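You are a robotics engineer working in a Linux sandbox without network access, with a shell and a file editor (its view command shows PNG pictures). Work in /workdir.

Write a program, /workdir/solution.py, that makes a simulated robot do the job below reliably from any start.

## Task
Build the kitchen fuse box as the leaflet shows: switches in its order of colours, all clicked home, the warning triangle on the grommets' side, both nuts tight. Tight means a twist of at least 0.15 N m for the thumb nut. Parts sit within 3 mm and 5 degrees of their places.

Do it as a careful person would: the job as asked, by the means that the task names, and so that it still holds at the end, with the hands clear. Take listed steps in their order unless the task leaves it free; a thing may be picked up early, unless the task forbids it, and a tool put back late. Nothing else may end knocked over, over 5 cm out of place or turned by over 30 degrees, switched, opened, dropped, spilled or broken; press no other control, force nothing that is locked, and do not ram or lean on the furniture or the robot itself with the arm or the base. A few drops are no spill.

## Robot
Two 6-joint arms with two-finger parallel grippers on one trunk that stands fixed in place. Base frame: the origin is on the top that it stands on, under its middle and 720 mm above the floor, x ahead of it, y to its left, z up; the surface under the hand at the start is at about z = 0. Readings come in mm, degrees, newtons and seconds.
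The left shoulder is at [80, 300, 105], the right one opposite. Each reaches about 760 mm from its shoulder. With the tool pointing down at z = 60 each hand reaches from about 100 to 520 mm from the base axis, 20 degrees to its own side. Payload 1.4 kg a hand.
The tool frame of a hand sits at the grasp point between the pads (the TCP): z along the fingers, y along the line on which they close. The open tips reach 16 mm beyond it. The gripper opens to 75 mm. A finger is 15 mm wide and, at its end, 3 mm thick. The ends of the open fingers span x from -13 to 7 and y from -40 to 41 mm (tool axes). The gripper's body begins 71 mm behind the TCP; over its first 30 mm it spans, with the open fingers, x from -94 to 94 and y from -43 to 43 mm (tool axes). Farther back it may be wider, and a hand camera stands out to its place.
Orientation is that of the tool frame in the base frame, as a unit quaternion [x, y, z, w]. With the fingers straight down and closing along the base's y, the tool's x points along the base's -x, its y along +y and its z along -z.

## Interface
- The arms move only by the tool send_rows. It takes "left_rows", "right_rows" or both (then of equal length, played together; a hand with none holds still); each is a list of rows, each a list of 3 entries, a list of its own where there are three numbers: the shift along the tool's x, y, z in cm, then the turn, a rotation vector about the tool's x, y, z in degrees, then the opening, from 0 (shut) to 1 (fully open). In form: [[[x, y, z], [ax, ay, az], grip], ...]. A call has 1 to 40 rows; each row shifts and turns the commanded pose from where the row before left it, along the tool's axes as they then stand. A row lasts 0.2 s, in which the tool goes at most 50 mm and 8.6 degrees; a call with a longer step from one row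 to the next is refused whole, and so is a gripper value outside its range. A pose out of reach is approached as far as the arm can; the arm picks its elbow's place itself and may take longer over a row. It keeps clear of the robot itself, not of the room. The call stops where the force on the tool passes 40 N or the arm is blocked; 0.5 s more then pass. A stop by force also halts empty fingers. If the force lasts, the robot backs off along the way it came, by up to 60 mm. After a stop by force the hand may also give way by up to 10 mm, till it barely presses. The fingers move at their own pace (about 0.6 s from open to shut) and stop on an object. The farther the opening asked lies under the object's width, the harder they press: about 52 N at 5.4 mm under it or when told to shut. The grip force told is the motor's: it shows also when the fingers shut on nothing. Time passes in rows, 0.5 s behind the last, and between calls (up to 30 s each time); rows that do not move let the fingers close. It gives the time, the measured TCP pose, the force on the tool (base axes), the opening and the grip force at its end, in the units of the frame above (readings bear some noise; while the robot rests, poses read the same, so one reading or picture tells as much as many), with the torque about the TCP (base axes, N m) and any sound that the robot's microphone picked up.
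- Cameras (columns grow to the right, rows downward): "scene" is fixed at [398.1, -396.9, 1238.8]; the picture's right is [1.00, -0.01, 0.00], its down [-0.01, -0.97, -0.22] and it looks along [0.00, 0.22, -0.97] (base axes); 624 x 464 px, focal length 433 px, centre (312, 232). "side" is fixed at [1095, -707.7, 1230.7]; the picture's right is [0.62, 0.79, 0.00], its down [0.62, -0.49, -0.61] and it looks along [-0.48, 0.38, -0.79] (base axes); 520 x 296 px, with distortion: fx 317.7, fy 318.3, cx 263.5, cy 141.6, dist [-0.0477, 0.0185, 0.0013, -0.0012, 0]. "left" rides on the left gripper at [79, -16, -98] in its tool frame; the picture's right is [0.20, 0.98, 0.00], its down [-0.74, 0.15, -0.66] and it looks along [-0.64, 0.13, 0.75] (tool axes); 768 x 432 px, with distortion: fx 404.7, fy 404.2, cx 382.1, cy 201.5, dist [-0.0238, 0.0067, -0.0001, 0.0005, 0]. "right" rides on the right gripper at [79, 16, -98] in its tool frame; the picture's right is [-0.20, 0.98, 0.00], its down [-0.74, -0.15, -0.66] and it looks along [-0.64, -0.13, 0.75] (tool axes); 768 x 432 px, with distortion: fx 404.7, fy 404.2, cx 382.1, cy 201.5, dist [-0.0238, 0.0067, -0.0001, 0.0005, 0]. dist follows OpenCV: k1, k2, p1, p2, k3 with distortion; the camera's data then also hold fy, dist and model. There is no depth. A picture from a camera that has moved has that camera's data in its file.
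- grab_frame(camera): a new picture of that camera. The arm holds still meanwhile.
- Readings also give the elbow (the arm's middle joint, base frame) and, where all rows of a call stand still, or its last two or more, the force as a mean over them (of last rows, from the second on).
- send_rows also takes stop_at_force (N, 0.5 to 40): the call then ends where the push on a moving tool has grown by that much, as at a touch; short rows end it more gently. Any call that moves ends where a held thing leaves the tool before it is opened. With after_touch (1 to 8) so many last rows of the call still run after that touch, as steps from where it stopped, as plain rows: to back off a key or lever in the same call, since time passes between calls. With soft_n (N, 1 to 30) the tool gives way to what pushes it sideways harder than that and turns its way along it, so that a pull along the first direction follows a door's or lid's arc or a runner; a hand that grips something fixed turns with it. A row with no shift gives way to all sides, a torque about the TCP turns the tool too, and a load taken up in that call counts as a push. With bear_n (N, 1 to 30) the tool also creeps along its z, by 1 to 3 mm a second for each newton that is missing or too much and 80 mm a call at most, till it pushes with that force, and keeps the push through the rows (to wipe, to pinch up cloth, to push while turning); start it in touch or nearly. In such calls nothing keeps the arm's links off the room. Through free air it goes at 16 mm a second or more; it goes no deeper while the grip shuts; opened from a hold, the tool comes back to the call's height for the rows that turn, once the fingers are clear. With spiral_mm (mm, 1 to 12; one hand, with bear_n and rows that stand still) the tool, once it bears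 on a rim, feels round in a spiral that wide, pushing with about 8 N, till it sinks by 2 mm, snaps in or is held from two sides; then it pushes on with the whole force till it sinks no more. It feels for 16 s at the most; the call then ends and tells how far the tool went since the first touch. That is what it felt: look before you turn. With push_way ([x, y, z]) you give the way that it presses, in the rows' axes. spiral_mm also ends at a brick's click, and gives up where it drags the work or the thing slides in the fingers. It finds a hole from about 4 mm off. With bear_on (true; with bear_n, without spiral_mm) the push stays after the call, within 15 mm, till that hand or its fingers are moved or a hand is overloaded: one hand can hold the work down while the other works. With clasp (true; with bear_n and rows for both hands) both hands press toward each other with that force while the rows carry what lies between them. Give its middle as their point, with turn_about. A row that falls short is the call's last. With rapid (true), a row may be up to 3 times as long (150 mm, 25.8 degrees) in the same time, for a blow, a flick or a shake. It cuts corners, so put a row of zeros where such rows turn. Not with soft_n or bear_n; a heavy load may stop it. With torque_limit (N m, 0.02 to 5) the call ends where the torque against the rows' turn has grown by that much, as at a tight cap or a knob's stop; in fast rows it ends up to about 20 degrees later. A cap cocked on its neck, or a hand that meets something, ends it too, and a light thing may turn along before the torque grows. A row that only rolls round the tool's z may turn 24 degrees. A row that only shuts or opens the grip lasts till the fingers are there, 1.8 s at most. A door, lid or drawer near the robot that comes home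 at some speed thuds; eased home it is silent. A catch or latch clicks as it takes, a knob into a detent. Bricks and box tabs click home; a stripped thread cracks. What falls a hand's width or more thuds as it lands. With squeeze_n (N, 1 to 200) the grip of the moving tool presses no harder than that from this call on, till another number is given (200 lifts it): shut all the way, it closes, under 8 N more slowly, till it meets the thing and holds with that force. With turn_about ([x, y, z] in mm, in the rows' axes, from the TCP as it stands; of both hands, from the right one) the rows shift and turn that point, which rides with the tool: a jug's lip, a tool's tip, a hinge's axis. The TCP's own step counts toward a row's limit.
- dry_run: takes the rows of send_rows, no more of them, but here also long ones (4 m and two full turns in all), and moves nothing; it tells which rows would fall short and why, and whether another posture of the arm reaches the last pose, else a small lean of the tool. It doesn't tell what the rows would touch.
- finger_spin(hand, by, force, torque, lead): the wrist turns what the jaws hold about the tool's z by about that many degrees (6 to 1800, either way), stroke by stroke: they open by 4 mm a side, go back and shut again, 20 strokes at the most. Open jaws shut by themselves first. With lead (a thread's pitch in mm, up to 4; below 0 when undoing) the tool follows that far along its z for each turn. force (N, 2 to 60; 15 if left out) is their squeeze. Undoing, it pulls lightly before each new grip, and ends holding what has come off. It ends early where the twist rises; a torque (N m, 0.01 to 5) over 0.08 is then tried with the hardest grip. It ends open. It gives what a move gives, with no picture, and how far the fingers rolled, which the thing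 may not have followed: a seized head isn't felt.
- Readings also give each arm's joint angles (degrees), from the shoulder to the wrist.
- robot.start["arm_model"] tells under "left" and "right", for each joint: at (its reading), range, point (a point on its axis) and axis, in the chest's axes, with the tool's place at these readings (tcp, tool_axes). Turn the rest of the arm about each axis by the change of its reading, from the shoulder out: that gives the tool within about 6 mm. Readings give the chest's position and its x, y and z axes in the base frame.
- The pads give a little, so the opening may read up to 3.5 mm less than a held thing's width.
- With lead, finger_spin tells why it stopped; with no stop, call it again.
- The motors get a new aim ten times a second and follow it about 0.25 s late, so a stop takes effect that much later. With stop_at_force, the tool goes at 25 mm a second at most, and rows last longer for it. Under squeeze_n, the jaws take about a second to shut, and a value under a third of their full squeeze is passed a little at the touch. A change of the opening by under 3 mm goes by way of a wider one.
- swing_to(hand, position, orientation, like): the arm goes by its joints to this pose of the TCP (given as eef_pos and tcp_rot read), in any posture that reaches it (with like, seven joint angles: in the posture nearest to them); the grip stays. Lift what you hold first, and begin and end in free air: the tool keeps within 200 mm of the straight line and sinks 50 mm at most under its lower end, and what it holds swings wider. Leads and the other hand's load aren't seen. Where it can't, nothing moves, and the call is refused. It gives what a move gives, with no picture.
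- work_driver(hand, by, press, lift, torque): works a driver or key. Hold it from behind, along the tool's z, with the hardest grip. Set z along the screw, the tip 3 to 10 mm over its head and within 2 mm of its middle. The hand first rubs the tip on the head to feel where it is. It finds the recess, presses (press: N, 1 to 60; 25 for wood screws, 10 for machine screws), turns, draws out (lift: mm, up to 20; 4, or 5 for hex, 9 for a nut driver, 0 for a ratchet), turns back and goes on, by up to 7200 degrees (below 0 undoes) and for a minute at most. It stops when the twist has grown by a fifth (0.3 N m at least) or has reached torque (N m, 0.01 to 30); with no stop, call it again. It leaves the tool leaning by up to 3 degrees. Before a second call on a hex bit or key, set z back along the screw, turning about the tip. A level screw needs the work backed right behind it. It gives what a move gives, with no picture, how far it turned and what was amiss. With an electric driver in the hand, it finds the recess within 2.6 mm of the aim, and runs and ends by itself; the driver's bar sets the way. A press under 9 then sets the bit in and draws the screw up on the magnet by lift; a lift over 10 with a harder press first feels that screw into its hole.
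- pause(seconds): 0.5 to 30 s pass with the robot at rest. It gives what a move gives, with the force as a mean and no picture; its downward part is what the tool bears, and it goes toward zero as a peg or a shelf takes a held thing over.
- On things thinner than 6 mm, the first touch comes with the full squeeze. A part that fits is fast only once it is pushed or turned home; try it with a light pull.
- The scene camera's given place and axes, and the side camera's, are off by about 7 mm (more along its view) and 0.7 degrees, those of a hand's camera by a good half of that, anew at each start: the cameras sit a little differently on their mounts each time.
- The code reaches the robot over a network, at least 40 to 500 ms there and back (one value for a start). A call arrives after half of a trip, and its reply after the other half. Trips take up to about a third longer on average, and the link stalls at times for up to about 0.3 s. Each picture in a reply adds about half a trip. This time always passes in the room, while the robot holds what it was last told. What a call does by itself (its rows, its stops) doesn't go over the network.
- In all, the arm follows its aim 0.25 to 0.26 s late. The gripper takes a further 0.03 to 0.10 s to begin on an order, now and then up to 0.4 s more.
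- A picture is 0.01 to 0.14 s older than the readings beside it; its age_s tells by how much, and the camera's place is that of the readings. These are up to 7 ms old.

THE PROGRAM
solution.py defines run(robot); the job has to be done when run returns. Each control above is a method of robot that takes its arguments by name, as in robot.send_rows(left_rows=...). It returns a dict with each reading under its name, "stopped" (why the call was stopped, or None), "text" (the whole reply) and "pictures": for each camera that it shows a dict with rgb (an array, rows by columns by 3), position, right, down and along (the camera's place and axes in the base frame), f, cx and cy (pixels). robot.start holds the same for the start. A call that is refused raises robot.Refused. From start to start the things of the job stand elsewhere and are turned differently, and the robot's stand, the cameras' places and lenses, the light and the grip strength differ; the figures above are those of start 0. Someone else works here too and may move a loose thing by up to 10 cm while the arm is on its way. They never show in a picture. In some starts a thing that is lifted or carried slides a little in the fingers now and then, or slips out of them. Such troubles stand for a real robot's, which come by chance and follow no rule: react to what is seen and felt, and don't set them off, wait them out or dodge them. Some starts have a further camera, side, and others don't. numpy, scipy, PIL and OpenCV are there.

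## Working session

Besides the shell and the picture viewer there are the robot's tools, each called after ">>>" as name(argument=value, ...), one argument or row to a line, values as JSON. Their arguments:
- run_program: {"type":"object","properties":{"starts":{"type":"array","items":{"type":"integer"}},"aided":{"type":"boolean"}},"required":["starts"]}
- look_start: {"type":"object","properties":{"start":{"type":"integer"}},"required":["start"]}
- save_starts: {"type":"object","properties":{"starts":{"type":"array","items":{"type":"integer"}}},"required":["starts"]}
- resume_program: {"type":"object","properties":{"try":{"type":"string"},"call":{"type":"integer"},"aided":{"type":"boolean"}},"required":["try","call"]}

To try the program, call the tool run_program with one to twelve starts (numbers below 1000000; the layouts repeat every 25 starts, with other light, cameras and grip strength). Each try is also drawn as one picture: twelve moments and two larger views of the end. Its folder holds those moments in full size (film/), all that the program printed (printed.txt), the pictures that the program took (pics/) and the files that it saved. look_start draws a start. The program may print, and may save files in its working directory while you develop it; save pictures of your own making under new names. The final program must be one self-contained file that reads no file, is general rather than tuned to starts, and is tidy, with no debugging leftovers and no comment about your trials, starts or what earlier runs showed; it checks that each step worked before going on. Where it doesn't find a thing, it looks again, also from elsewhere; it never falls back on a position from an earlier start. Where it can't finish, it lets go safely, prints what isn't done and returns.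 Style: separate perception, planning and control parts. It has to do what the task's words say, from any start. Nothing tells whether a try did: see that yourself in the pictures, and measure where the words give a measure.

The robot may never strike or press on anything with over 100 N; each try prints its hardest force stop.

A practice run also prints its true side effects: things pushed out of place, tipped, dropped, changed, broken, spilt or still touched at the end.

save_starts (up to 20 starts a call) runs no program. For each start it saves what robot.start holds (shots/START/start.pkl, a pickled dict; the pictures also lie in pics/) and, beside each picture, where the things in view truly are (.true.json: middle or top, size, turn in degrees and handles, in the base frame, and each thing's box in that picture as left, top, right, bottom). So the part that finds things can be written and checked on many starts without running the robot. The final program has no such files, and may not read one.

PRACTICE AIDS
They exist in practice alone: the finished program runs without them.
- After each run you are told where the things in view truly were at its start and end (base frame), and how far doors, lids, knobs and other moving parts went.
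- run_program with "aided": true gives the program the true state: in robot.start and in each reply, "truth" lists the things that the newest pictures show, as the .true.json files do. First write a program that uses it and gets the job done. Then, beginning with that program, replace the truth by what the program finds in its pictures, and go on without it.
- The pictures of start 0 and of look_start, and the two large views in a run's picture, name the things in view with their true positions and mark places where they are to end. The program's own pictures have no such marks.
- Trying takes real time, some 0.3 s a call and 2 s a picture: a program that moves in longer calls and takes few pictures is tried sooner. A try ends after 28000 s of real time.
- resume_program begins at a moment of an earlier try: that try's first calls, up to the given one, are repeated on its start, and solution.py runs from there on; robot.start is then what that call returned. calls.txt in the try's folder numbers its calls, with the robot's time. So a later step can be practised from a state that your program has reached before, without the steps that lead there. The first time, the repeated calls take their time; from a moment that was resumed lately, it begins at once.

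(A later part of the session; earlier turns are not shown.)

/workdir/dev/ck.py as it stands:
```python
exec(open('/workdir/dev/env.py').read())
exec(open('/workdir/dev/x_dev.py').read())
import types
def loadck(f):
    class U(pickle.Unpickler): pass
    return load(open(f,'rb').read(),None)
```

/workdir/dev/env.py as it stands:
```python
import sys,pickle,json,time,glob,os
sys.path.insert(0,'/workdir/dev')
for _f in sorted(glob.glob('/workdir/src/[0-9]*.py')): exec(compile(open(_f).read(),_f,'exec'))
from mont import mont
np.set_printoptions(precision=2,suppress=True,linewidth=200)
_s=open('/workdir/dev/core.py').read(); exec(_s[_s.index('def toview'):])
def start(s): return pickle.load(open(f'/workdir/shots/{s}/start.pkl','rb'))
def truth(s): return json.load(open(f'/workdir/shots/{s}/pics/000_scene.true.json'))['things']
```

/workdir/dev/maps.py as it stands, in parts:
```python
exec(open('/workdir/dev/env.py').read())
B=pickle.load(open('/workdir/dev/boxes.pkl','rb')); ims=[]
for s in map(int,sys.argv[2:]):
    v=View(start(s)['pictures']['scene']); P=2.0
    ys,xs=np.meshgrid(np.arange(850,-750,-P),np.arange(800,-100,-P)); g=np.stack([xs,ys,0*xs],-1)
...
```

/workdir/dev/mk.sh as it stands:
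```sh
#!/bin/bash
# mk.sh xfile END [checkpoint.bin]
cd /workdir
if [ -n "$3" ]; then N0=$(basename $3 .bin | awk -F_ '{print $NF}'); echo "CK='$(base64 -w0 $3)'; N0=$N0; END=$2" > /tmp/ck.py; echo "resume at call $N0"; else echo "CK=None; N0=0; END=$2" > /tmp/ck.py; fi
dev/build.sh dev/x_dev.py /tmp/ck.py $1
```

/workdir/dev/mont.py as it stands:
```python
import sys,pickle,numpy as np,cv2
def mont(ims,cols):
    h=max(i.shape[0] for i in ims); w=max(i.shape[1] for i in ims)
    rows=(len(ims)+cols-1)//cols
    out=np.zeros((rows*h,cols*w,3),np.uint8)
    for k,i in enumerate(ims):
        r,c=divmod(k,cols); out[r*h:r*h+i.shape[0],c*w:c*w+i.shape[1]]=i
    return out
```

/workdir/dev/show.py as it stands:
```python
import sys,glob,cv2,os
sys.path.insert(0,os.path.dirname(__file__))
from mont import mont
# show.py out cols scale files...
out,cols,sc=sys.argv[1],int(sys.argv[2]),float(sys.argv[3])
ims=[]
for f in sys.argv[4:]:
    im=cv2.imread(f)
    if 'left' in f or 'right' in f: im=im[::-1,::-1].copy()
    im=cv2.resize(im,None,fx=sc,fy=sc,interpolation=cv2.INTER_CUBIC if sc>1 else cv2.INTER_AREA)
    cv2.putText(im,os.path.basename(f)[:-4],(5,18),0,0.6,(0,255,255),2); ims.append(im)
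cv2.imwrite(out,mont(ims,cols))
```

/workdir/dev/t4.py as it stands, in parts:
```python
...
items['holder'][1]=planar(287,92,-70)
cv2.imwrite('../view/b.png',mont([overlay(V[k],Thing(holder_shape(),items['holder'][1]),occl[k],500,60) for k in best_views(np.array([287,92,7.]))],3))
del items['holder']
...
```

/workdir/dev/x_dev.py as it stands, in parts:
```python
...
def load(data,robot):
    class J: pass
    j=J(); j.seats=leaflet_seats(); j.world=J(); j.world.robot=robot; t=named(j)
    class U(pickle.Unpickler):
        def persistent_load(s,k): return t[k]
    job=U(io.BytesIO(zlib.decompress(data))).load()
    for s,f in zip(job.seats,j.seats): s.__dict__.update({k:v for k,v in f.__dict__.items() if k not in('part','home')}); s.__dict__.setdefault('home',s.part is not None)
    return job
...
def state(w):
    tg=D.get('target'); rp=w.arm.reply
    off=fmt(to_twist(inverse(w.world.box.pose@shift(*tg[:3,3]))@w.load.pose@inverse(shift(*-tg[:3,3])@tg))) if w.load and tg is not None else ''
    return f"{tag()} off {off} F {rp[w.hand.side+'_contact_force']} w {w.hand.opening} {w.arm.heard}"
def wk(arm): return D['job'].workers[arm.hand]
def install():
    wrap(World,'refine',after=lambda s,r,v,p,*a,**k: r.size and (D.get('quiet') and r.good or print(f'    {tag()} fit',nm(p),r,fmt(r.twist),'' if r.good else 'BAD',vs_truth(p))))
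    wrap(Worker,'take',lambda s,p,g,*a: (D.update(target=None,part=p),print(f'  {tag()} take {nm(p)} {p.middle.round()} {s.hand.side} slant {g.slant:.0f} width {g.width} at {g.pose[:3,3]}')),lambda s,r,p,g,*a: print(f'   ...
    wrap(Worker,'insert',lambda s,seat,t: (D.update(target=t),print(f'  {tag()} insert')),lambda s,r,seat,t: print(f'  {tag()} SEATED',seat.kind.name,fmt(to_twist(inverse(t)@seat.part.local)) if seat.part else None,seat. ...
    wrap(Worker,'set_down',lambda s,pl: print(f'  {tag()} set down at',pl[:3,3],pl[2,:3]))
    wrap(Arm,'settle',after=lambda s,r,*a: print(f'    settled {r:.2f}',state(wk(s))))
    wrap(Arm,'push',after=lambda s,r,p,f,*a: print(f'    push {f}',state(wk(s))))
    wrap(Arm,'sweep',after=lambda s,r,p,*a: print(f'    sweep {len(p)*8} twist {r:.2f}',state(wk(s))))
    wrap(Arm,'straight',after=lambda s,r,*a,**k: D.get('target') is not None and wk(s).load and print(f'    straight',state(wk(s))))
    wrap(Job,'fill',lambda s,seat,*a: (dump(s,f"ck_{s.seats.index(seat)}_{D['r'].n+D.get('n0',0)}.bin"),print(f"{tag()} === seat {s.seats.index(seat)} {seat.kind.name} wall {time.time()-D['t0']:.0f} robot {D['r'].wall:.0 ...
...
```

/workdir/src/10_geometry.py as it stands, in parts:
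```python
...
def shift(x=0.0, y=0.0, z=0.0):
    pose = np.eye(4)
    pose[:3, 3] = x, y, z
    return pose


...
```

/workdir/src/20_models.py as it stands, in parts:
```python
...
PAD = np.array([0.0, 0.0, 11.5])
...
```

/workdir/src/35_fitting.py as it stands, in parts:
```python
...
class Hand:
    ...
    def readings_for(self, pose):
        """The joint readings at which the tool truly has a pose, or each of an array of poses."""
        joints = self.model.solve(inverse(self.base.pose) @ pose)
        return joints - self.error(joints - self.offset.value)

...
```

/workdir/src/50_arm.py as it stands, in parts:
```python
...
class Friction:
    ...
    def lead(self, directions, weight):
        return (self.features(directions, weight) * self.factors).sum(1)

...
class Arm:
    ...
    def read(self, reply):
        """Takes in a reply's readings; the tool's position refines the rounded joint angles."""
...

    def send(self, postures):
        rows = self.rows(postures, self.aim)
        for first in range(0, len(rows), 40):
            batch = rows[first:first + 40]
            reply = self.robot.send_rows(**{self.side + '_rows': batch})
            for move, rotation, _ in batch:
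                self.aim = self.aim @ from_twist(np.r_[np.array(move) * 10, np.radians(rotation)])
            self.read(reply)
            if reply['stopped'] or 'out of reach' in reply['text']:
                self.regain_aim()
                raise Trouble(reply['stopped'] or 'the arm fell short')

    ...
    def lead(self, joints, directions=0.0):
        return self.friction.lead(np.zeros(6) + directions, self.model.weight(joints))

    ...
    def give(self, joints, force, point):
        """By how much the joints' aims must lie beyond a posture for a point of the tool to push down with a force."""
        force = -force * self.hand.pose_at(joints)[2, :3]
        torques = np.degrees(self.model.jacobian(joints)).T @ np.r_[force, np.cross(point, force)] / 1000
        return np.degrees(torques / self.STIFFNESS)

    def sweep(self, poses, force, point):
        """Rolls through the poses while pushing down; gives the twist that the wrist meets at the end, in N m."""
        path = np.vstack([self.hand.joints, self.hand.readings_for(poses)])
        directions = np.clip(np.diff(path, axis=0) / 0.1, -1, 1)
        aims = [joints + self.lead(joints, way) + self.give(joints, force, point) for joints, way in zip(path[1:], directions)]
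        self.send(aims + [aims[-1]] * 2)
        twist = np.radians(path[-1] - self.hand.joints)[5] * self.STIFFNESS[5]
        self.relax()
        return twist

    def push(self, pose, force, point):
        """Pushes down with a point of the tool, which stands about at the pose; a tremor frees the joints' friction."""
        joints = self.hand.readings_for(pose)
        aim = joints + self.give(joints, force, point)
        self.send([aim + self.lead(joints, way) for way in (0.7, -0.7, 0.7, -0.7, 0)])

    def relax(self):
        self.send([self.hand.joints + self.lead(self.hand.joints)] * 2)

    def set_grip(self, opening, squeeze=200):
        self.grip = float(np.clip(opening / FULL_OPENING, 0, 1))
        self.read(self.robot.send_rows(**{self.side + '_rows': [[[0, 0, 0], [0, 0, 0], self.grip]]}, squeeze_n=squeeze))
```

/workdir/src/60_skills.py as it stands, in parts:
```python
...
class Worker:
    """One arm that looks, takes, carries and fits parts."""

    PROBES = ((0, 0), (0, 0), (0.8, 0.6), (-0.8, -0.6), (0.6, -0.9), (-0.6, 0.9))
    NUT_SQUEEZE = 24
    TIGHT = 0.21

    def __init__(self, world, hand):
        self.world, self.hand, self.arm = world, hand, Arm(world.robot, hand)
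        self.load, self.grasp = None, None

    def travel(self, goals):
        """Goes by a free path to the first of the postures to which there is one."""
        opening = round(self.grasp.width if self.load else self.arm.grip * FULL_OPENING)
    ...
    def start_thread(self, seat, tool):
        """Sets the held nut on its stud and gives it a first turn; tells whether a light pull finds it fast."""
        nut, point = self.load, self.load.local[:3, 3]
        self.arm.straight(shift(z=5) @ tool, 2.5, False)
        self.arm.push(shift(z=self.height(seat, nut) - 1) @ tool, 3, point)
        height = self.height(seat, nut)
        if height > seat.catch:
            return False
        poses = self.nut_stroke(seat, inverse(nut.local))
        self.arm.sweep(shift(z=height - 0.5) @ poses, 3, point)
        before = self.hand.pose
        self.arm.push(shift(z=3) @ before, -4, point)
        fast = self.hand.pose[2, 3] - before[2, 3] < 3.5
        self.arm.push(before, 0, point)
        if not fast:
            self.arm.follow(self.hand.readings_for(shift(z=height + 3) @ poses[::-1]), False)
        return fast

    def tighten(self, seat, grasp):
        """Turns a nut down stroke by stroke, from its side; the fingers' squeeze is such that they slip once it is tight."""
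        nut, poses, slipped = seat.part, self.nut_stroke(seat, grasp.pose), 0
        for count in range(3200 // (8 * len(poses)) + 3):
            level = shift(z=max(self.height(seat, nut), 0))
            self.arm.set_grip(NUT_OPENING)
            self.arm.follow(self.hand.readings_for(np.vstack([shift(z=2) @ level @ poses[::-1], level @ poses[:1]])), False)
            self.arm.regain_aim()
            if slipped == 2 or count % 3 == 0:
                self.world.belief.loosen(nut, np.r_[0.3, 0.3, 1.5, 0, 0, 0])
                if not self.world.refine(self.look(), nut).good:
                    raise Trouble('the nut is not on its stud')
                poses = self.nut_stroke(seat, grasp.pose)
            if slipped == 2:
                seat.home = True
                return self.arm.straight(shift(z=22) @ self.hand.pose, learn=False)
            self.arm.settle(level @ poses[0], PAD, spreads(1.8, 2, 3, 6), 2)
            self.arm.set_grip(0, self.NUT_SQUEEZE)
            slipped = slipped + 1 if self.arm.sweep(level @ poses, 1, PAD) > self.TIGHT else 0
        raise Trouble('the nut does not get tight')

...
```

>>> resume_program(
  try="022_start0",
  call=816,
  aided=true,
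)

```text
start 0: the program ran to its end; ended at 2002 s after 108 calls; force stops 0; side effects: none; picture: runs/024_start0/film.png
truly, at the start (base frame, mm): busbar comb middle [97.0, 127.0, 5.0], turned -54.0 degrees; cable grommet middle [178.0, -248.0, 10.0], turned 167.0 degrees; cable grommet middle [187.0, -358.0, 10.0], turned -32.0 degrees; fuse box cover middle [623.0, -469.0, 34.0], turned -174.0 degrees; red main switch middle [589.0, 159.0, 41.0], turned 19.0 degrees; surge protector base middle [449.0, 232.0, 29.0], turned 143.0 degrees; black leakage switch middle [173.0, 314.0, 41.0], turned 157.0 degrees; purple hob breaker middle [355.0, 99.0, 41.0], turned -87.0 degrees; blue oven breaker middle [298.0, -12.0, 41.0], turned -87.0 degrees; yellow socket breaker middle [361.0, 213.0, 41.0], turned -119.0 degrees; orange fridge breaker middle [349.0, 48.0, 41.0], turned -86.0 degrees; green light breaker middle [397.0, 149.0, 41.0], turned -86.0 degrees; surge cartridge middle [237.0, 179.0, 12.0], turned 174.0 degrees; blue neutral bar middle [305.0, -387.0, 12.0], turned -61.0 degrees; green earth bar middle [526.0, 287.0, 12.0], turned -115.0 degrees; clear window middle [388.0, -568.0, 9.0], turned -18.0 degrees
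truly, at the end (base frame, mm): busbar comb middle [294.0, -216.0, 72.0], turned 90.0 degrees; cable grommet middle [246.0, -180.0, 26.0], turned -90.0 degrees; cable grommet middle [247.0, -125.0, 26.0], turned 90.0 degrees; fuse box cover middle [331.0, -179.0, 71.0], turned -90.0 degrees; red main switch middle [330.0, -108.0, 59.0], turned -89.0 degrees; surge protector base middle [330.0, -135.0, 48.0], turned -90.0 degrees; black leakage switch middle [330.0, -162.0, 59.0], turned -90.0 degrees; purple hob breaker middle [330.0, -189.0, 59.0], turned -90.0 degrees; blue oven breaker middle [330.0, -207.0, 59.0], turned -90.0 degrees; yellow socket breaker middle [330.0, -225.0, 59.0], turned -90.0 degrees; orange fridge breaker middle [330.0, -243.0, 59.0], turned -90.0 degrees; green light breaker middle [330.0, -261.0, 59.0], turned -90.0 degrees; surge cartridge middle [330.0, -135.0, 80.0], turned 90.0 degrees; blue neutral bar middle [394.0, -155.0, 28.0], turned -90.0 degrees; green earth bar middle [394.0, -235.0, 28.0], turned -90.0 degrees; clear window middle [388.0, -568.0, 9.0], turned -18.0 degrees
21 10.999999999999993
2.8391964798257163
    [4 t=1824] fit thumb nut edges 0.93 of 82, colours 0.94 [ 0.51 -3.05 -0.42 -0.88 -0.25  0.43]  
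2.5266751833451195
    settled 0.61 [5 t=1827] off  F [0.1, 0.9, 0.0] w 38.1 
SQ 15 twist 0.21 M [0.05, 0.09, 0.25] grasp 15.0 w 23.8 
    [([331.0, -179.0, 71.0], -90.0, [37.0, 106.0])]
    settled 0.70 [13 t=1840] off  F [1.2, 0.5, -0.3] w 37.7 
SQ 18 twist 0.19 M [0.0, 0.08, 0.26] grasp 15.2 w 24.1 
    [([331.0, -179.0, 71.0], -90.0, [37.0, 106.0])]
    settled 0.26 [21 t=1854] off  F [-0.3, -0.4, -1.1] w 37.9 
SQ 18 twist 0.21 M [0.0, 0.13, 0.26] grasp 15.1 w 23.7 
    [([331.0, -179.0, 71.0], -90.0, [37.0, 106.0])]
    settled 0.33 [29 t=1868] off  F [-2.0, -2.0, -1.8] w 38.0 
SQ 21 twist 0.30 M [0.12, 0.2, 0.36] grasp 18.1 w 23.6 
    [([331.0, -179.0, 71.0], -90.0, [37.0, 106.0])]
    settled 0.38 [37 t=1882] off  F [-0.4, -0.9, -1.2] w 37.8 
SQ 21 twist 0.35 M [-0.01, 0.14, 0.41] grasp 19.5 w 23.4 
    [([331.0, -179.0, 71.0], -90.0, [37.0, 106.0])]
    settled 0.54 [45 t=1895] off  F [-2.1, -1.3, -2.2] w 37.6 
SQ 24 twist 0.30 M [0.08, 0.18, 0.34] grasp 25.2 w 23.4 
    [([331.0, -179.0, 71.0], -90.0, [37.0, 106.0])]
    settled 0.33 [53 t=1909] off  F [-1.4, 0.4, -1.2] w 38.6 
SQ 24 twist 0.23 M [-0.21, -0.01, 0.32] grasp 25.3 w 23.3 
    [([331.0, -179.0, 71.0], -90.0, [37.0, 106.0])]
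    settled 0.49 [61 t=1923] off  F [-3.1, -1.7, -1.2] w 38.6 
SQ 24 twist 0.30 M [-0.12, 0.16, 0.31] grasp 24.7 w 23.2 
    [([331.0, -179.0, 71.0], -90.0, [37.0, 106.0])]
    settled 0.95 [69 t=1937] off  F [0.1, -0.2, -0.6] w 38.4 
SQ 24 twist 0.28 M [0.05, 0.14, 0.34] grasp 20.5 w 23.7 
    [([331.0, -179.0, 71.0], -90.0, [37.0, 106.0])]
    settled 0.23 [77 t=1950] off  F [0.7, -0.5, 0.4] w 37.5 
SQ 30 twist 0.30 M [0.04, 0.19, 0.33] grasp 29.7 w 23.1 
    [([331.0, -179.0, 71.0], -90.0, [37.0, 106.0])]
    settled 0.10 [85 t=1964] off  F [0.0, -0.5, -0.4] w 37.1 
SQ 30 twist 0.28 M [0.01, 0.1, 0.32] grasp 28.8 w 23.3 
    [([331.0, -179.0, 71.0], -90.0, [37.0, 106.0])]
    settled 0.81 [93 t=1977] off  F [-1.8, -1.2, -1.7] w 38.3 
SQ 40 twist 0.23 M [0.05, 0.18, 0.28] grasp 41.0 w 22.2 
    [([331.0, -179.0, 71.0], -90.0, [37.0, 106.0])]
    settled 0.96 [101 t=1990] off  F [-0.2, 0.6, -0.6] w 38.4 
SQ 52 twist 0.77 M [-0.1, 0.05, 0.81] grasp 52.1 w 23.2 
    [([331.0, -179.0, 71.0], -90.0, [37.0, 106.0])]
```

```bash
cd /workdir; python3 - <<'E'
import re
p='src/50_arm.py'; s=open(p).read()
s=s.replace('''    def send(self, postures):
        rows = self.rows(postures, self.aim)''','''    def send(self, postures, **limits):
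        rows = self.rows(postures, self.aim)''')
s=s.replace("reply = self.robot.send_rows(**{self.side + '_rows': batch})","reply = self.robot.send_rows(**{self.side + '_rows': batch}, **limits)")
old=s[s.index("    def sweep(self"):s.index("    def push(self")]
new='''    def sweep(self, poses, force, point, limit):
        """Rolls through the poses while pushing down; tells whether the twist against it reached a limit, in N m."""
        path = np.vstack([self.hand.joints, self.hand.readings_for(poses)])
        directions = np.clip(np.diff(path, axis=0) / 0.1, -1, 1)
        aims = [joints + self.lead(joints, way) + self.give(joints, force, point) for joints, way in zip(path[1:], directions)]
        try:
            self.send(aims + [aims[-1]] * 2, torque_limit=limit)
        except Trouble as trouble:
            if 'torque' in str(trouble) or 'twist' in str(trouble):
                return True
            raise
        twist = np.radians(path[-1] - self.hand.joints)[5] * self.STIFFNESS[5]
        self.relax()
        return twist > limit

'''
s=s.replace(old,new); open(p,'w').write(s)
p='src/60_skills.py'; s=open(p).read()
s=s.replace("self.arm.sweep(shift(z=height - 0.5) @ poses, 3, point)","self.arm.sweep(shift(z=height - 0.5) @ poses, 3, point, 0.5)")
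s=s.replace('''            self.arm.set_grip(0, self.NUT_SQUEEZE)
            slipped = slipped + 1 if self.arm.sweep(level @ poses, 1, PAD) > self.TIGHT else 0''','''            self.arm.set_grip(0, self.NUT_SQUEEZE + 6 * slipped)
            slipped += self.arm.sweep(level @ poses, 1, PAD, self.TIGHT)''')
s=s.replace("TIGHT = 0.21","TIGHT = 0.2")
open(p,'w').write(s)
p='dev/x_dev.py'; s=open(p).read()
s=s.replace("print(f'    sweep {len(p)*8} twist {r:.2f}',state(wk(s)))","print(f'    sweep {len(p)*8} tight {r} M',s.reply[s.side+'_moment'],'j6 %.0f'%s.hand.joints[5],s.reply[s.side+'_grasp_force'],state(wk(s)))")
open(p,'w').write(s)
E
dev/mk.sh dev/x3.py 18 runs/020_start0/ck_15_594.bin
```

```text
resume at call 594
2303 solution.py
```

>>> resume_program(
  try="020_start0",
  call=594,
  aided=true,
)

```text
start 0: the program ran to its end; ended at 1842 s after 221 calls; force stops 0; side effects: none; picture: runs/025_start0/film.png
truly, at the start (base frame, mm): busbar comb middle [97.0, 127.0, 5.0], turned -54.0 degrees; cable grommet middle [178.0, -248.0, 10.0], turned 167.0 degrees; cable grommet middle [187.0, -358.0, 10.0], turned -32.0 degrees; fuse box cover middle [623.0, -469.0, 34.0], turned -174.0 degrees; red main switch middle [589.0, 159.0, 41.0], turned 19.0 degrees; surge protector base middle [449.0, 232.0, 29.0], turned 143.0 degrees; black leakage switch middle [173.0, 314.0, 41.0], turned 157.0 degrees; purple hob breaker middle [355.0, 99.0, 41.0], turned -87.0 degrees; blue oven breaker middle [298.0, -12.0, 41.0], turned -87.0 degrees; yellow socket breaker middle [361.0, 213.0, 41.0], turned -119.0 degrees; orange fridge breaker middle [349.0, 48.0, 41.0], turned -86.0 degrees; green light breaker middle [397.0, 149.0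, 41.0], turned -86.0 degrees; surge cartridge middle [237.0, 179.0, 12.0], turned 174.0 degrees; blue neutral bar middle [305.0, -387.0, 12.0], turned -61.0 degrees; green earth bar middle [526.0, 287.0, 12.0], turned -115.0 degrees; clear window middle [388.0, -568.0, 9.0], turned -18.0 degrees
truly, at the end (base frame, mm): busbar comb middle [294.0, -216.0, 72.0], turned 90.0 degrees; cable grommet middle [246.0, -180.0, 26.0], turned -90.0 degrees; cable grommet middle [247.0, -125.0, 26.0], turned 90.0 degrees; fuse box cover middle [331.0, -179.0, 71.0], turned -90.0 degrees; red main switch middle [330.0, -108.0, 59.0], turned -89.0 degrees; surge protector base middle [330.0, -135.0, 48.0], turned -90.0 degrees; black leakage switch middle [330.0, -162.0, 59.0], turned -90.0 degrees; purple hob breaker middle [330.0, -189.0, 59.0], turned -90.0 degrees; blue oven breaker middle [330.0, -207.0, 59.0], turned -90.0 degrees; yellow socket breaker middle [330.0, -225.0, 59.0], turned -90.0 degrees; orange fridge breaker middle [330.0, -243.0, 59.0], turned -90.0 degrees; green light breaker middle [330.0, -261.0, 59.0], turned -90.0 degrees; surge cartridge middle [330.0, -135.0, 80.0], turned 90.0 degrees; blue neutral bar middle [394.0, -155.0, 28.0], turned -90.0 degrees; green earth bar middle [394.0, -235.0, 28.0], turned -90.0 degrees; clear window middle [388.0, -568.0, 9.0], turned -18.0 degrees
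[0.9, 0.0, -0.2] w 38.1 
    sweep 256 tight False M [0.03, -0.05, 0.0] j6 115 19.8 [189 t=1734] off  F [-1.8, 0.1, 0.4] w 23.8 
    settled 0.37 [192 t=1744] off  F [0.0, -0.6, -0.7] w 38.0 
    sweep 256 tight False M [0.04, -0.19, 0.02] j6 115 20.1 [195 t=1755] off  F [-1.3, -0.4, 0.1] w 23.1 
    settled 0.95 [198 t=1766] off  F [1.4, -0.7, 0.3] w 37.6 
    sweep 256 tight False M [0.01, -0.27, 0.0] j6 114 19.7 [201 t=1777] off  F [-0.8, -0.8, 0.2] w 23.4 
    [205 t=1788] fit thumb nut edges 0.81 of 82, colours 0.93 [-0.23  0.13 -2.02 -0.16  0.04  0.12]  
    settled 0.49 [206 t=1790] off  F [1.2, 0.3, -1.0] w 38.0 
    sweep 256 tight False M [0.06, -0.17, -0.06] j6 115 20.3 [209 t=1802] off  F [-1.2, -0.5, -0.4] w 23.7 
    settled 0.64 [212 t=1813] off  F [-1.1, -1.2, -0.5] w 37.9 
    sweep 256 tight True M [0.23, 0.19, 0.08] j6 113 25.1 [215 t=1824] off  F [0.2, -1.8, -0.5] w 23.8 
    settled 0.42 [218 t=1835] off  F [0.2, 1.0, 0.6] w 37.8 
    [220] send_rows {'torque_limit': 0.2} stopped in row 16 (right hand): the held thing left the tool; the commanded pose is now the measured one None ["right joints allow a turn about the tool's z of: [160.0, -90.0]", 'stopped in row 16 (right hand): the held thing left the tool; the commanded pose is now the measured one']
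TROUBLE stopped in row 16 (right hand): the held thing left the tool; the commanded pose is now the measured one
Traceback (most recent call last):
  File "solution.py", line 2295, in run
    if not s.part: job.fill(s)
                   ~~~~~~~~^^^
  File "solution.py", line 2239, in g
    r=f(s,*a,**k)
  File "solution.py", line 2183, in fill
    worker.insert(seat, move.target)
    ~~~~~~~~~~~~~^^^^^^^^^^^^^^^^^^^
  File "solution.py", line 2239, in g
    r=f(s,*a,**k)
  File "solution.py", line 2055, in insert
    return self.tighten(seat, grasp)
           ~~~~~~~~~~~~^^^^^^^^^^^^^
  File "solution.py", line 2123, in tighten
    slipped += self.arm.sweep(level @ poses, 1, PAD, self.TIGHT)
               ~~~~~~~~~~~~~~^^^^^^^^^^^^^^^^^^^^^^^^^^^^^^^^^^^
  File "solution.py", line 2239, in g
    r=f(s,*a,**k)
  File "solution.py", line 1904, in sweep
    self.send(aims + [aims[-1]] * 2, torque_limit=limit)
    ~~~~~~~~~^^^^^^^^^^^^^^^^^^^^^^^^^^^^^^^^^^^^^^^^^^^
  File "solution.py", line 1830, in send
    raise Trouble(reply['stopped'] or 'the arm fell short')
<run_path>.Trouble: stopped in row 16 (right hand): the held thing left the tool; the commanded pose is now the measured one
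```

```bash
cd /workdir; grep -v settled runs/025_start0/printed.txt | cut -c1-170 | head -70; ls runs/025_start0/film
```

```text
[0 t=0] === seat 15 thumb nut wall 2 robot 0
  [0 t=0] take thumb nut [ 185. -523.    9.] right slant 11 width 24 at [-2.06  0.75 22.29]
    [3 t=1254] fit box edges 1.00 of 21, colours 0.91 [ 2.72  0.84 -1.89 -0.03 -0.39 -0.18]  
    [3 t=1254] fit thumb nut edges 0.64 of 82, colours 0.77 [-3.61  1.53 -0.29  0.05  0.23  1.13]  
    [6 t=1258] fit thumb nut edges 0.58 of 88, colours 0.73 [-0.9  -1.18 -0.05  0.04  0.21  0.76]  
  [9 t=1264] width 23.8
  [9 t=1264] insert
    straight [10 t=1266] off [ 426.16 -210.52  -76.39   -0.11    0.23   -9.69] F [0.3, -0.1, -1.1] w 23.8 
    [13 t=1275] fit thumb nut edges 0.69 of 74, colours 0.91 [ 1.44 -0.42 -1.25 -0.69 -1.53 -0.01]  
    straight [14 t=1278] off [ -0.94   0.81  16.93   0.46   0.08 116.04] F [0.0, 0.0, -0.7] w 23.8 
    [15 t=1278] fit thumb nut edges 0.75 of 74, colours 0.92 [ 0.37 -0.18 -0.38 -0.15 -0.05 -0.09]  
    straight [20 t=1287] off [  0.83   0.48   6.69   0.15  -0.35 115.94] F [-0.5, -1.2, -0.2] w 23.7 
    push 3 [21 t=1289] off [  0.75   0.37   6.56   0.06  -0.3  115.95] F [-1.9, -1.5, -0.4] w 23.7 
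    sweep 160 tight False M [0.11, -0.05, 0.01] j6 72 51.7 [23 t=1296] off [ -1.01  -0.63   6.37  -0.35   0.   -35.78] F [-0.2, -0.5, -2.4] w 23.7 
    push -4 [24 t=1297] off [ -1.35  -0.83   6.9   -0.37   0.13 -35.77] F [-0.6, -1.3, -7.2] w 23.7 
    push 0 [25 t=1299] off [ -1.54  -0.94   6.46  -0.43   0.09 -35.74] F [0.5, -0.4, -1.2] w 23.7 
    [29 t=1307] fit thumb nut edges 0.84 of 90, colours 0.91 [ 3.14 -2.36  0.68  0.68  0.16  0.02]  
    sweep 168 tight False M [0.11, -0.07, -0.02] j6 73 20.0 [33 t=1319] off  F [-4.1, -2.1, 0.7] w 24.0 
    sweep 168 tight False M [-0.15, 0.23, -0.04] j6 72 20.2 [40 t=1338] off  F [0.3, -0.5, 0.1] w 23.5 
    sweep 168 tight False M [0.01, -0.01, 0.01] j6 73 20.3 [47 t=1357] off  F [0.4, 0.6, -0.4] w 24.1 
    [51 t=1366] fit thumb nut edges 0.82 of 89, colours 0.90 [ 0.75 -0.64 -0.81 -0.02 -0.17  0.06]  
    sweep 168 tight False M [0.13, -0.03, 0.03] j6 73 19.6 [55 t=1376] off  F [-1.2, -1.7, -0.1] w 23.7 
    sweep 168 tight False M [0.1, -0.07, -0.01] j6 73 20.3 [62 t=1394] off  F [-3.0, -2.0, -0.1] w 23.5 
    sweep 168 tight False M [0.11, -0.05, 0.0] j6 73 20.0 [69 t=1412] off  F [-2.9, -2.1, -0.8] w 23.3 
    [73 t=1421] fit thumb nut edges 0.87 of 89, colours 0.93 [ 0.69 -0.39 -1.4  -0.02 -0.06 -0.  ]  
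    sweep 168 tight False M [0.07, -0.06, 0.04] j6 73 20.0 [77 t=1432] off  F [-1.7, -1.3, 0.6] w 23.9 
    sweep 168 tight False M [0.08, -0.11, 0.03] j6 72 25.4 [84 t=1451] off  F [-3.5, -2.7, 0.0] w 23.4 
    sweep 168 tight False M [0.0, 0.03, -0.03] j6 72 19.9 [91 t=1469] off  F [-0.7, -0.7, -0.5] w 23.8 
    [95 t=1478] fit thumb nut edges 0.83 of 89, colours 0.90 [-0.23 -0.13 -0.96 -0.07 -0.11 -0.  ]  
    sweep 168 tight False M [-0.06, 0.02, 0.01] j6 73 20.6 [99 t=1490] off  F [-1.6, -2.1, 0.0] w 24.2 
    sweep 168 tight False M [-0.2, 0.15, -0.02] j6 73 20.0 [106 t=1509] off  F [0.0, 0.2, 0.5] w 23.6 
    sweep 168 tight False M [0.0, -0.02, -0.03] j6 73 20.3 [113 t=1528] off  F [-1.9, -0.3, -0.7] w 23.8 
    [117 t=1536] fit thumb nut edges 0.86 of 89, colours 0.92 [ 0.6  -0.36 -1.7  -0.04 -0.09 -0.02]  
    sweep 168 tight True M [0.02, 0.04, 0.08] j6 71 27.5 [122 t=1548] off  F [-0.6, -0.5, -0.3] w 24.1 
    [129] send_rows {'torque_limit': 0.2} stopped in row 4 (right hand): the torque grew by the amount asked; the commanded pose is now the measured one None ["right join
    sweep 168 tight True M [-0.05, -0.02, -0.01] j6 -82 30.8 [130 t=1563] off  F [0.6, 0.8, -0.3] w 23.9 
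    [135 t=1576] fit thumb nut edges 0.83 of 89, colours 0.90 [ 0.3  -0.3  -0.07  0.02 -0.19 -0.05]  
  [136 t=1579] SEATED thumb nut [  0.36  -2.07   2.16   0.86   0.01 -35.56] [-83.02  64.71  89.16]
    [139 t=1586] fit box edges 0.48 of 104, colours 0.95 [ 0.23  0.29  0.11  0.05 -0.04  0.  ]  
    [139 t=1586] fit thumb nut edges 0.89 of 82, colours 0.90 [-1.49  0.74  3.23 -0.34  0.31  0.17]  
MISS [-1.2  -1.01  2.82 -0.34  0.67  0.  ] True
[139 t=1586] === seat 16 thumb nut wall 232 robot 216
  [139 t=1586] take thumb nut [ 176. -451.    9.] right slant 0 width 24 at [-0.   0.  22.5]
    [143 t=1598] fit thumb nut edges 0.53 of 82, colours 0.79 [-0.93 12.73 -0.17  0.12 -0.03 -0.72]  
    [146 t=1603] fit thumb nut edges 0.61 of 82, colours 0.77 [-0.6   0.55  0.39  0.14 -0.    0.33]  
  [148 t=1607] width 23.6
  [148 t=1607] insert
    straight [149 t=1609] off [171.92 -88.76 -77.27  -0.12   0.26 -10.54] F [0.5, -0.9, -0.7] w 23.6 
    [153 t=1620] fit thumb nut edges 0.75 of 66, colours 0.90 [ 0.37 -0.3  -0.28 -0.66  0.02 -0.03]  
    straight [154 t=1623] off [ -0.64  -0.2   16.24  -0.04   0.08 172.2 ] F [0.6, -0.2, -0.3] w 23.6 
    [155 t=1623] fit thumb nut edges 0.72 of 67, colours 0.89 [ 0.04 -0.08 -0.1  -0.09  0.06 -0.01]  
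    straight [158 t=1629] off [  1.14   0.74   7.46  -0.67  -0.45 172.15] F [-0.1, -0.2, 2.7] w 23.2 
    push 3 [159 t=1631] off [  1.24   0.51   7.3   -0.45  -0.19 171.98] F [0.5, 0.9, 3.0] w 23.2 
    sweep 256 tight False M [0.23, 0.1, 0.02] j6 114 51.7 [161 t=1641] off [ -1.97   0.63   7.03   0.12   0.54 -67.25] F [-0.2, -1.1, -0.5] w 23.2 
    push -4 [162 t=1642] off [ -2.38   0.65   7.45   0.14   0.69 -67.33] F [-1.1, -0.9, -9.4] w 23.2 
    push 0 [163 t=1644] off [ -2.22   0.73   7.12   0.12   0.58 -67.3 ] F [-0.8, -0.8, -1.7] w 23.2 
    [167 t=1655] fit thumb nut edges 0.79 of 82, colours 0.91 [ 3.18 -1.9   0.15 -0.43  0.58 -0.09]  
    sweep 256 tight False M [0.01, -0.2, 0.02] j6 115 20.1 [170 t=1667] off  F [-1.2, 0.1, -0.2] w 23.5 
    sweep 256 tight False M [0.01, -0.12, 0.02] j6 115 25.3 [176 t=1689] off  F [-2.1, -0.4, 0.6] w 23.5 
    sweep 256 tight False M [0.02, -0.14, 0.01] j6 115 20.2 [182 t=1711] off  F [-1.1, -1.0, -0.1] w 23.9 
    [186 t=1721] fit thumb nut edges 0.80 of 82, colours 0.92 [ 0.62 -0.28 -2.14 -0.27  0.15  0.04]  
    sweep 256 tight False M [0.03, -0.05, 0.0] j6 115 19.8 [189 t=1734] off  F [-1.8, 0.1, 0.4] w 23.8 
    sweep 256 tight False M [0.04, -0.19, 0.02] j6 115 20.1 [195 t=1755] off  F [-1.3, -0.4, 0.1] w 23.1 
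    sweep 256 tight False M [0.01, -0.27, 0.0] j6 114 19.7 [201 t=1777] off  F [-0.8, -0.8, 0.2] w 23.4 
    [205 t=1788] fit thumb nut edges 0.81 of 82, colours 0.93 [-0.23  0.13 -2.02 -0.16  0.04  0.12]  
    sweep 256 tight False M [0.06, -0.17, -0.06] j6 115 20.3 [209 t=1802] off  F [-1.2, -0.5, -0.4] w 23.7 
    sweep 256 tight True M [0.23, 0.19, 0.08] j6 113 25.1 [215 t=1824] off  F [0.2, -1.8, -0.5] w 23.8 
    [220] send_rows {'torque_limit': 0.2} stopped in row 16 (right hand): the held thing left the tool; the commanded pose is now the measured one None ["right joints all
TROUBLE stopped in row 16 (right hand): the held thing left the tool; the commanded pose is now the measured one
Traceback (most recent call last):
00_0s.png
01_53s.png
02_107s.png
03_169s.png
04_276s.png
05_432s.png
06_598s.png
07_787s.png
08_974s.png
09_1206s.png
10_1498s.png
11_1842s.png
```

```bash
cd /workdir; python3 - <<'E'
import pickle
L=pickle.load(open('runs/025_start0/log.pkl','rb'))
for n,k,o,i in L[-14:]:
    if n=='grab_frame' or o=='refused': print(i,n); continue
    print(i,n,len(k.get('right_rows',[])),{a:b for a,b in k.items() if a in('squeeze_n','torque_limit')},o['t'],o['right_eef_pos'],o['right_joint angles'],'F',o['right_contact_force'],'M',o['right_moment'],o['right_grip_width'],o['right_grasp_force'],o.get('heard'))
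E
ls runs/025_start0/pics | tail -4; python3 dev/show.py view/a.png 2 1 runs/025_start0/film/11*.png $(ls runs/025_start0/pics/*right.png | tail -2)
```

```text
208 send_rows 36 {'torque_limit': 0.2} 1801.4 [263.1, -262.3, 110.1] [0.0, -15.5, 0.0, 121.0, 78.5, 90.8, 114.9] F [4.2, -0.4, 1.5] M [0.0, -0.15, 0.01] 23.7 19.8 None
209 send_rows 2 {} 1802.5 [264.2, -262.6, 110.2] [-0.1, -15.5, 0.0, 121.0, 78.3, 90.7, 114.9] F [-1.2, -0.5, -0.4] M [0.06, -0.17, -0.06] 23.7 20.3 None
210 send_rows 1 {'squeeze_n': 200} 1803.5 [264.3, -262.7, 110.2] [-0.1, -15.5, 0.0, 121.0, 78.3, 90.7, 114.9] F [-0.4, -0.5, -0.5] M [-0.03, 0.01, 0.0] 37.9 0.1 None
211 send_rows 40 {} 1812.3 [269.0, -266.7, 109.9] [20.7, -14.0, 0.0, 120.3, 77.7, 90.7, -111.4] F [0.6, 0.0, -0.6] M [0.01, -0.03, -0.04] 37.9 0.0 None
212 swing_to 0 {} 1813.1 [269.0, -266.7, 110.0] [20.8, -14.0, 0.0, 120.3, 77.8, 90.7, -111.3] F [-1.1, -1.2, -0.5] M [0.01, 0.02, 0.0] 37.9 0.1 None
213 send_rows 1 {'squeeze_n': np.int64(24)} 1814.8 [268.6, -266.2, 110.0] [21.0, -14.0, 0.0, 120.3, 77.8, 90.7, -111.3] F [-0.1, -0.9, 0.4] M [0.06, -0.03, 0.01] 24.2 21.0 None
214 send_rows 37 {'torque_limit': 0.2} 1823.3 [262.3, -262.9, 108.2] [0.1, -15.8, 0.0, 121.6, 77.7, 91.4, 112.8] F [4.0, -0.6, 1.9] M [0.0, -0.03, 0.41] 23.8 24.5 None
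215 send_rows 2 {} 1824.4 [263.4, -263.4, 108.2] [0.1, -15.8, 0.0, 121.6, 77.5, 91.4, 113.0] F [0.2, -1.8, -0.5] M [0.23, 0.19, 0.08] 23.8 25.1 None
216 send_rows 1 {'squeeze_n': 200} 1825.5 [263.4, -263.2, 108.2] [0.1, -15.8, 0.0, 121.6, 77.5, 91.5, 113.0] F [0.4, -1.7, -1.6] M [0.02, 0.0, 0.07] 37.8 0.1 None
217 send_rows 40 {} 1834.3 [269.1, -267.5, 110.4] [20.7, -14.2, 0.0, 120.3, 77.7, 90.9, -111.5] F [0.3, 1.0, 0.1] M [0.0, 0.0, -0.02] 37.8 0.0 None
218 swing_to 0 {} 1835.2 [269.2, -267.3, 110.4] [20.8, -14.2, 0.0, 120.3, 77.7, 90.9, -111.5] F [0.2, 1.0, 0.6] M [-0.01, 0.02, 0.01] 37.8 0.0 None
219 send_rows 1 {'squeeze_n': np.int64(30)} 1836.7 [269.1, -267.3, 110.4] [20.8, -14.2, 0.0, 120.3, 77.8, 90.9, -111.5] F [-1.5, -0.2, 0.0] M [0.09, -0.19, 0.0] 23.6 30.6 None
220 send_rows 37 {'torque_limit': 0.2} 1841.4 [282.0, -256.3, 111.5] [14.7, -1.8, 0.0, 109.3, 72.2, 87.8, -27.5] F [0.5, -1.0, 0.4] M [0.01, -0.08, -0.08] 0.0 40.3 None
221 swing_to 0 {} 1842.3 [282.3, -256.1, 111.4] [14.7, -1.8, 0.0, 109.3, 72.2, 87.7, -27.7] F [0.1, -0.3, -1.1] M [0.02, -0.01, 0.03] 0.0 40.2 None
846_right.json
846_right.png
866_right.json
866_right.png
```

View /workdir/view/a.png

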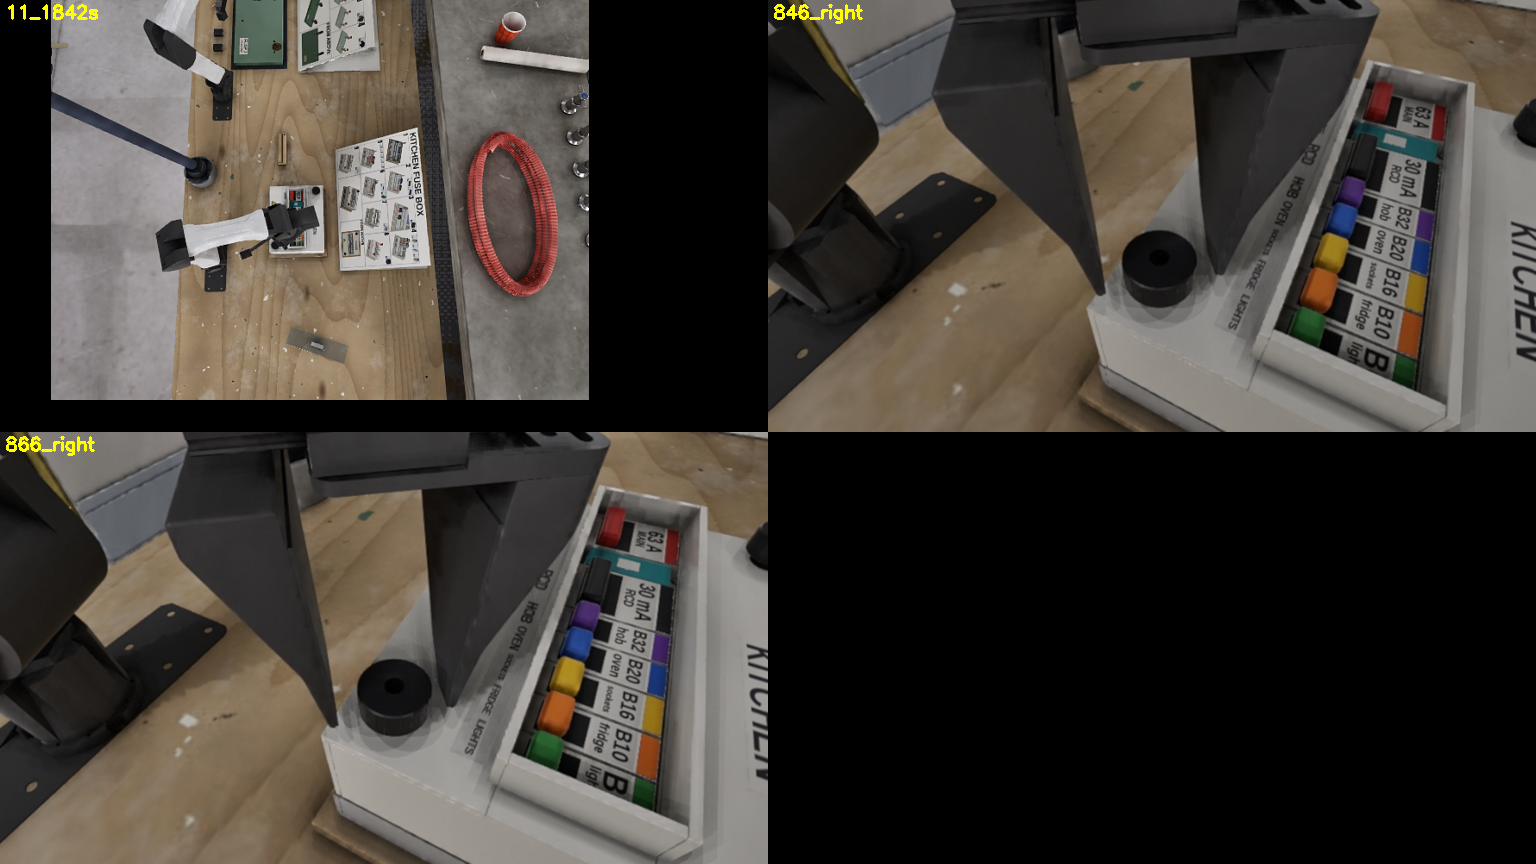

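```bash
cd /workdir; cat dev/maps.py; python3 - <<'E'
exec(open('dev/env.py').read())
ims=[]
for s in range(25):
    im=start(s)['pictures']['scene']['rgb'][:,120:500,::-1].copy()
    cv2.putText(im,str(s),(5,25),0,0.9,(0,255,255),2); ims.append(im)
cv2.imwrite('view/a.png',mont(ims[:15],5)); cv2.imwrite('view/b.png',mont(ims[15:],5))
E
```

```text
exec(open('/workdir/dev/env.py').read())
B=pickle.load(open('/workdir/dev/boxes.pkl','rb')); ims=[]
for s in map(int,sys.argv[2:]):
    v=View(start(s)['pictures']['scene']); P=2.0
    ys,xs=np.meshgrid(np.arange(850,-750,-P),np.arange(800,-100,-P)); g=np.stack([xs,ys,0*xs],-1)
    im=np.clip(v.sample(v.project(g)),0,255).astype(np.uint8)[...,::-1].copy()
    f=lambda p:(int((850-p[1])/P),int((800-p[0])/P))
    for t in truth(s): cv2.circle(im,f(t['centre']),2,(255,0,255),-1)
    box=planar(B[s][0,3]+3,B[s][1,3],-90); st=Thing(stand_shape(407,284),box@shift(-44,124,0))
    c=apply(st.pose,st.shape.corners[[0,1,5,4]]); c=v.on_level(v.project(c),0); cv2.polylines(im,[np.array([f(p) for p in c])],True,(0,255,0),1)
    for y in(300,-300): cv2.circle(im,f([60,y]),3,(0,255,255),-1); cv2.circle(im,f([60,y]),int(600/P),(0,255,255),1)
    cv2.putText(im,str(s),(5,25),0,.9,(0,255,255),2); ims.append(im)
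cv2.imwrite(sys.argv[1],mont(ims,2))
```

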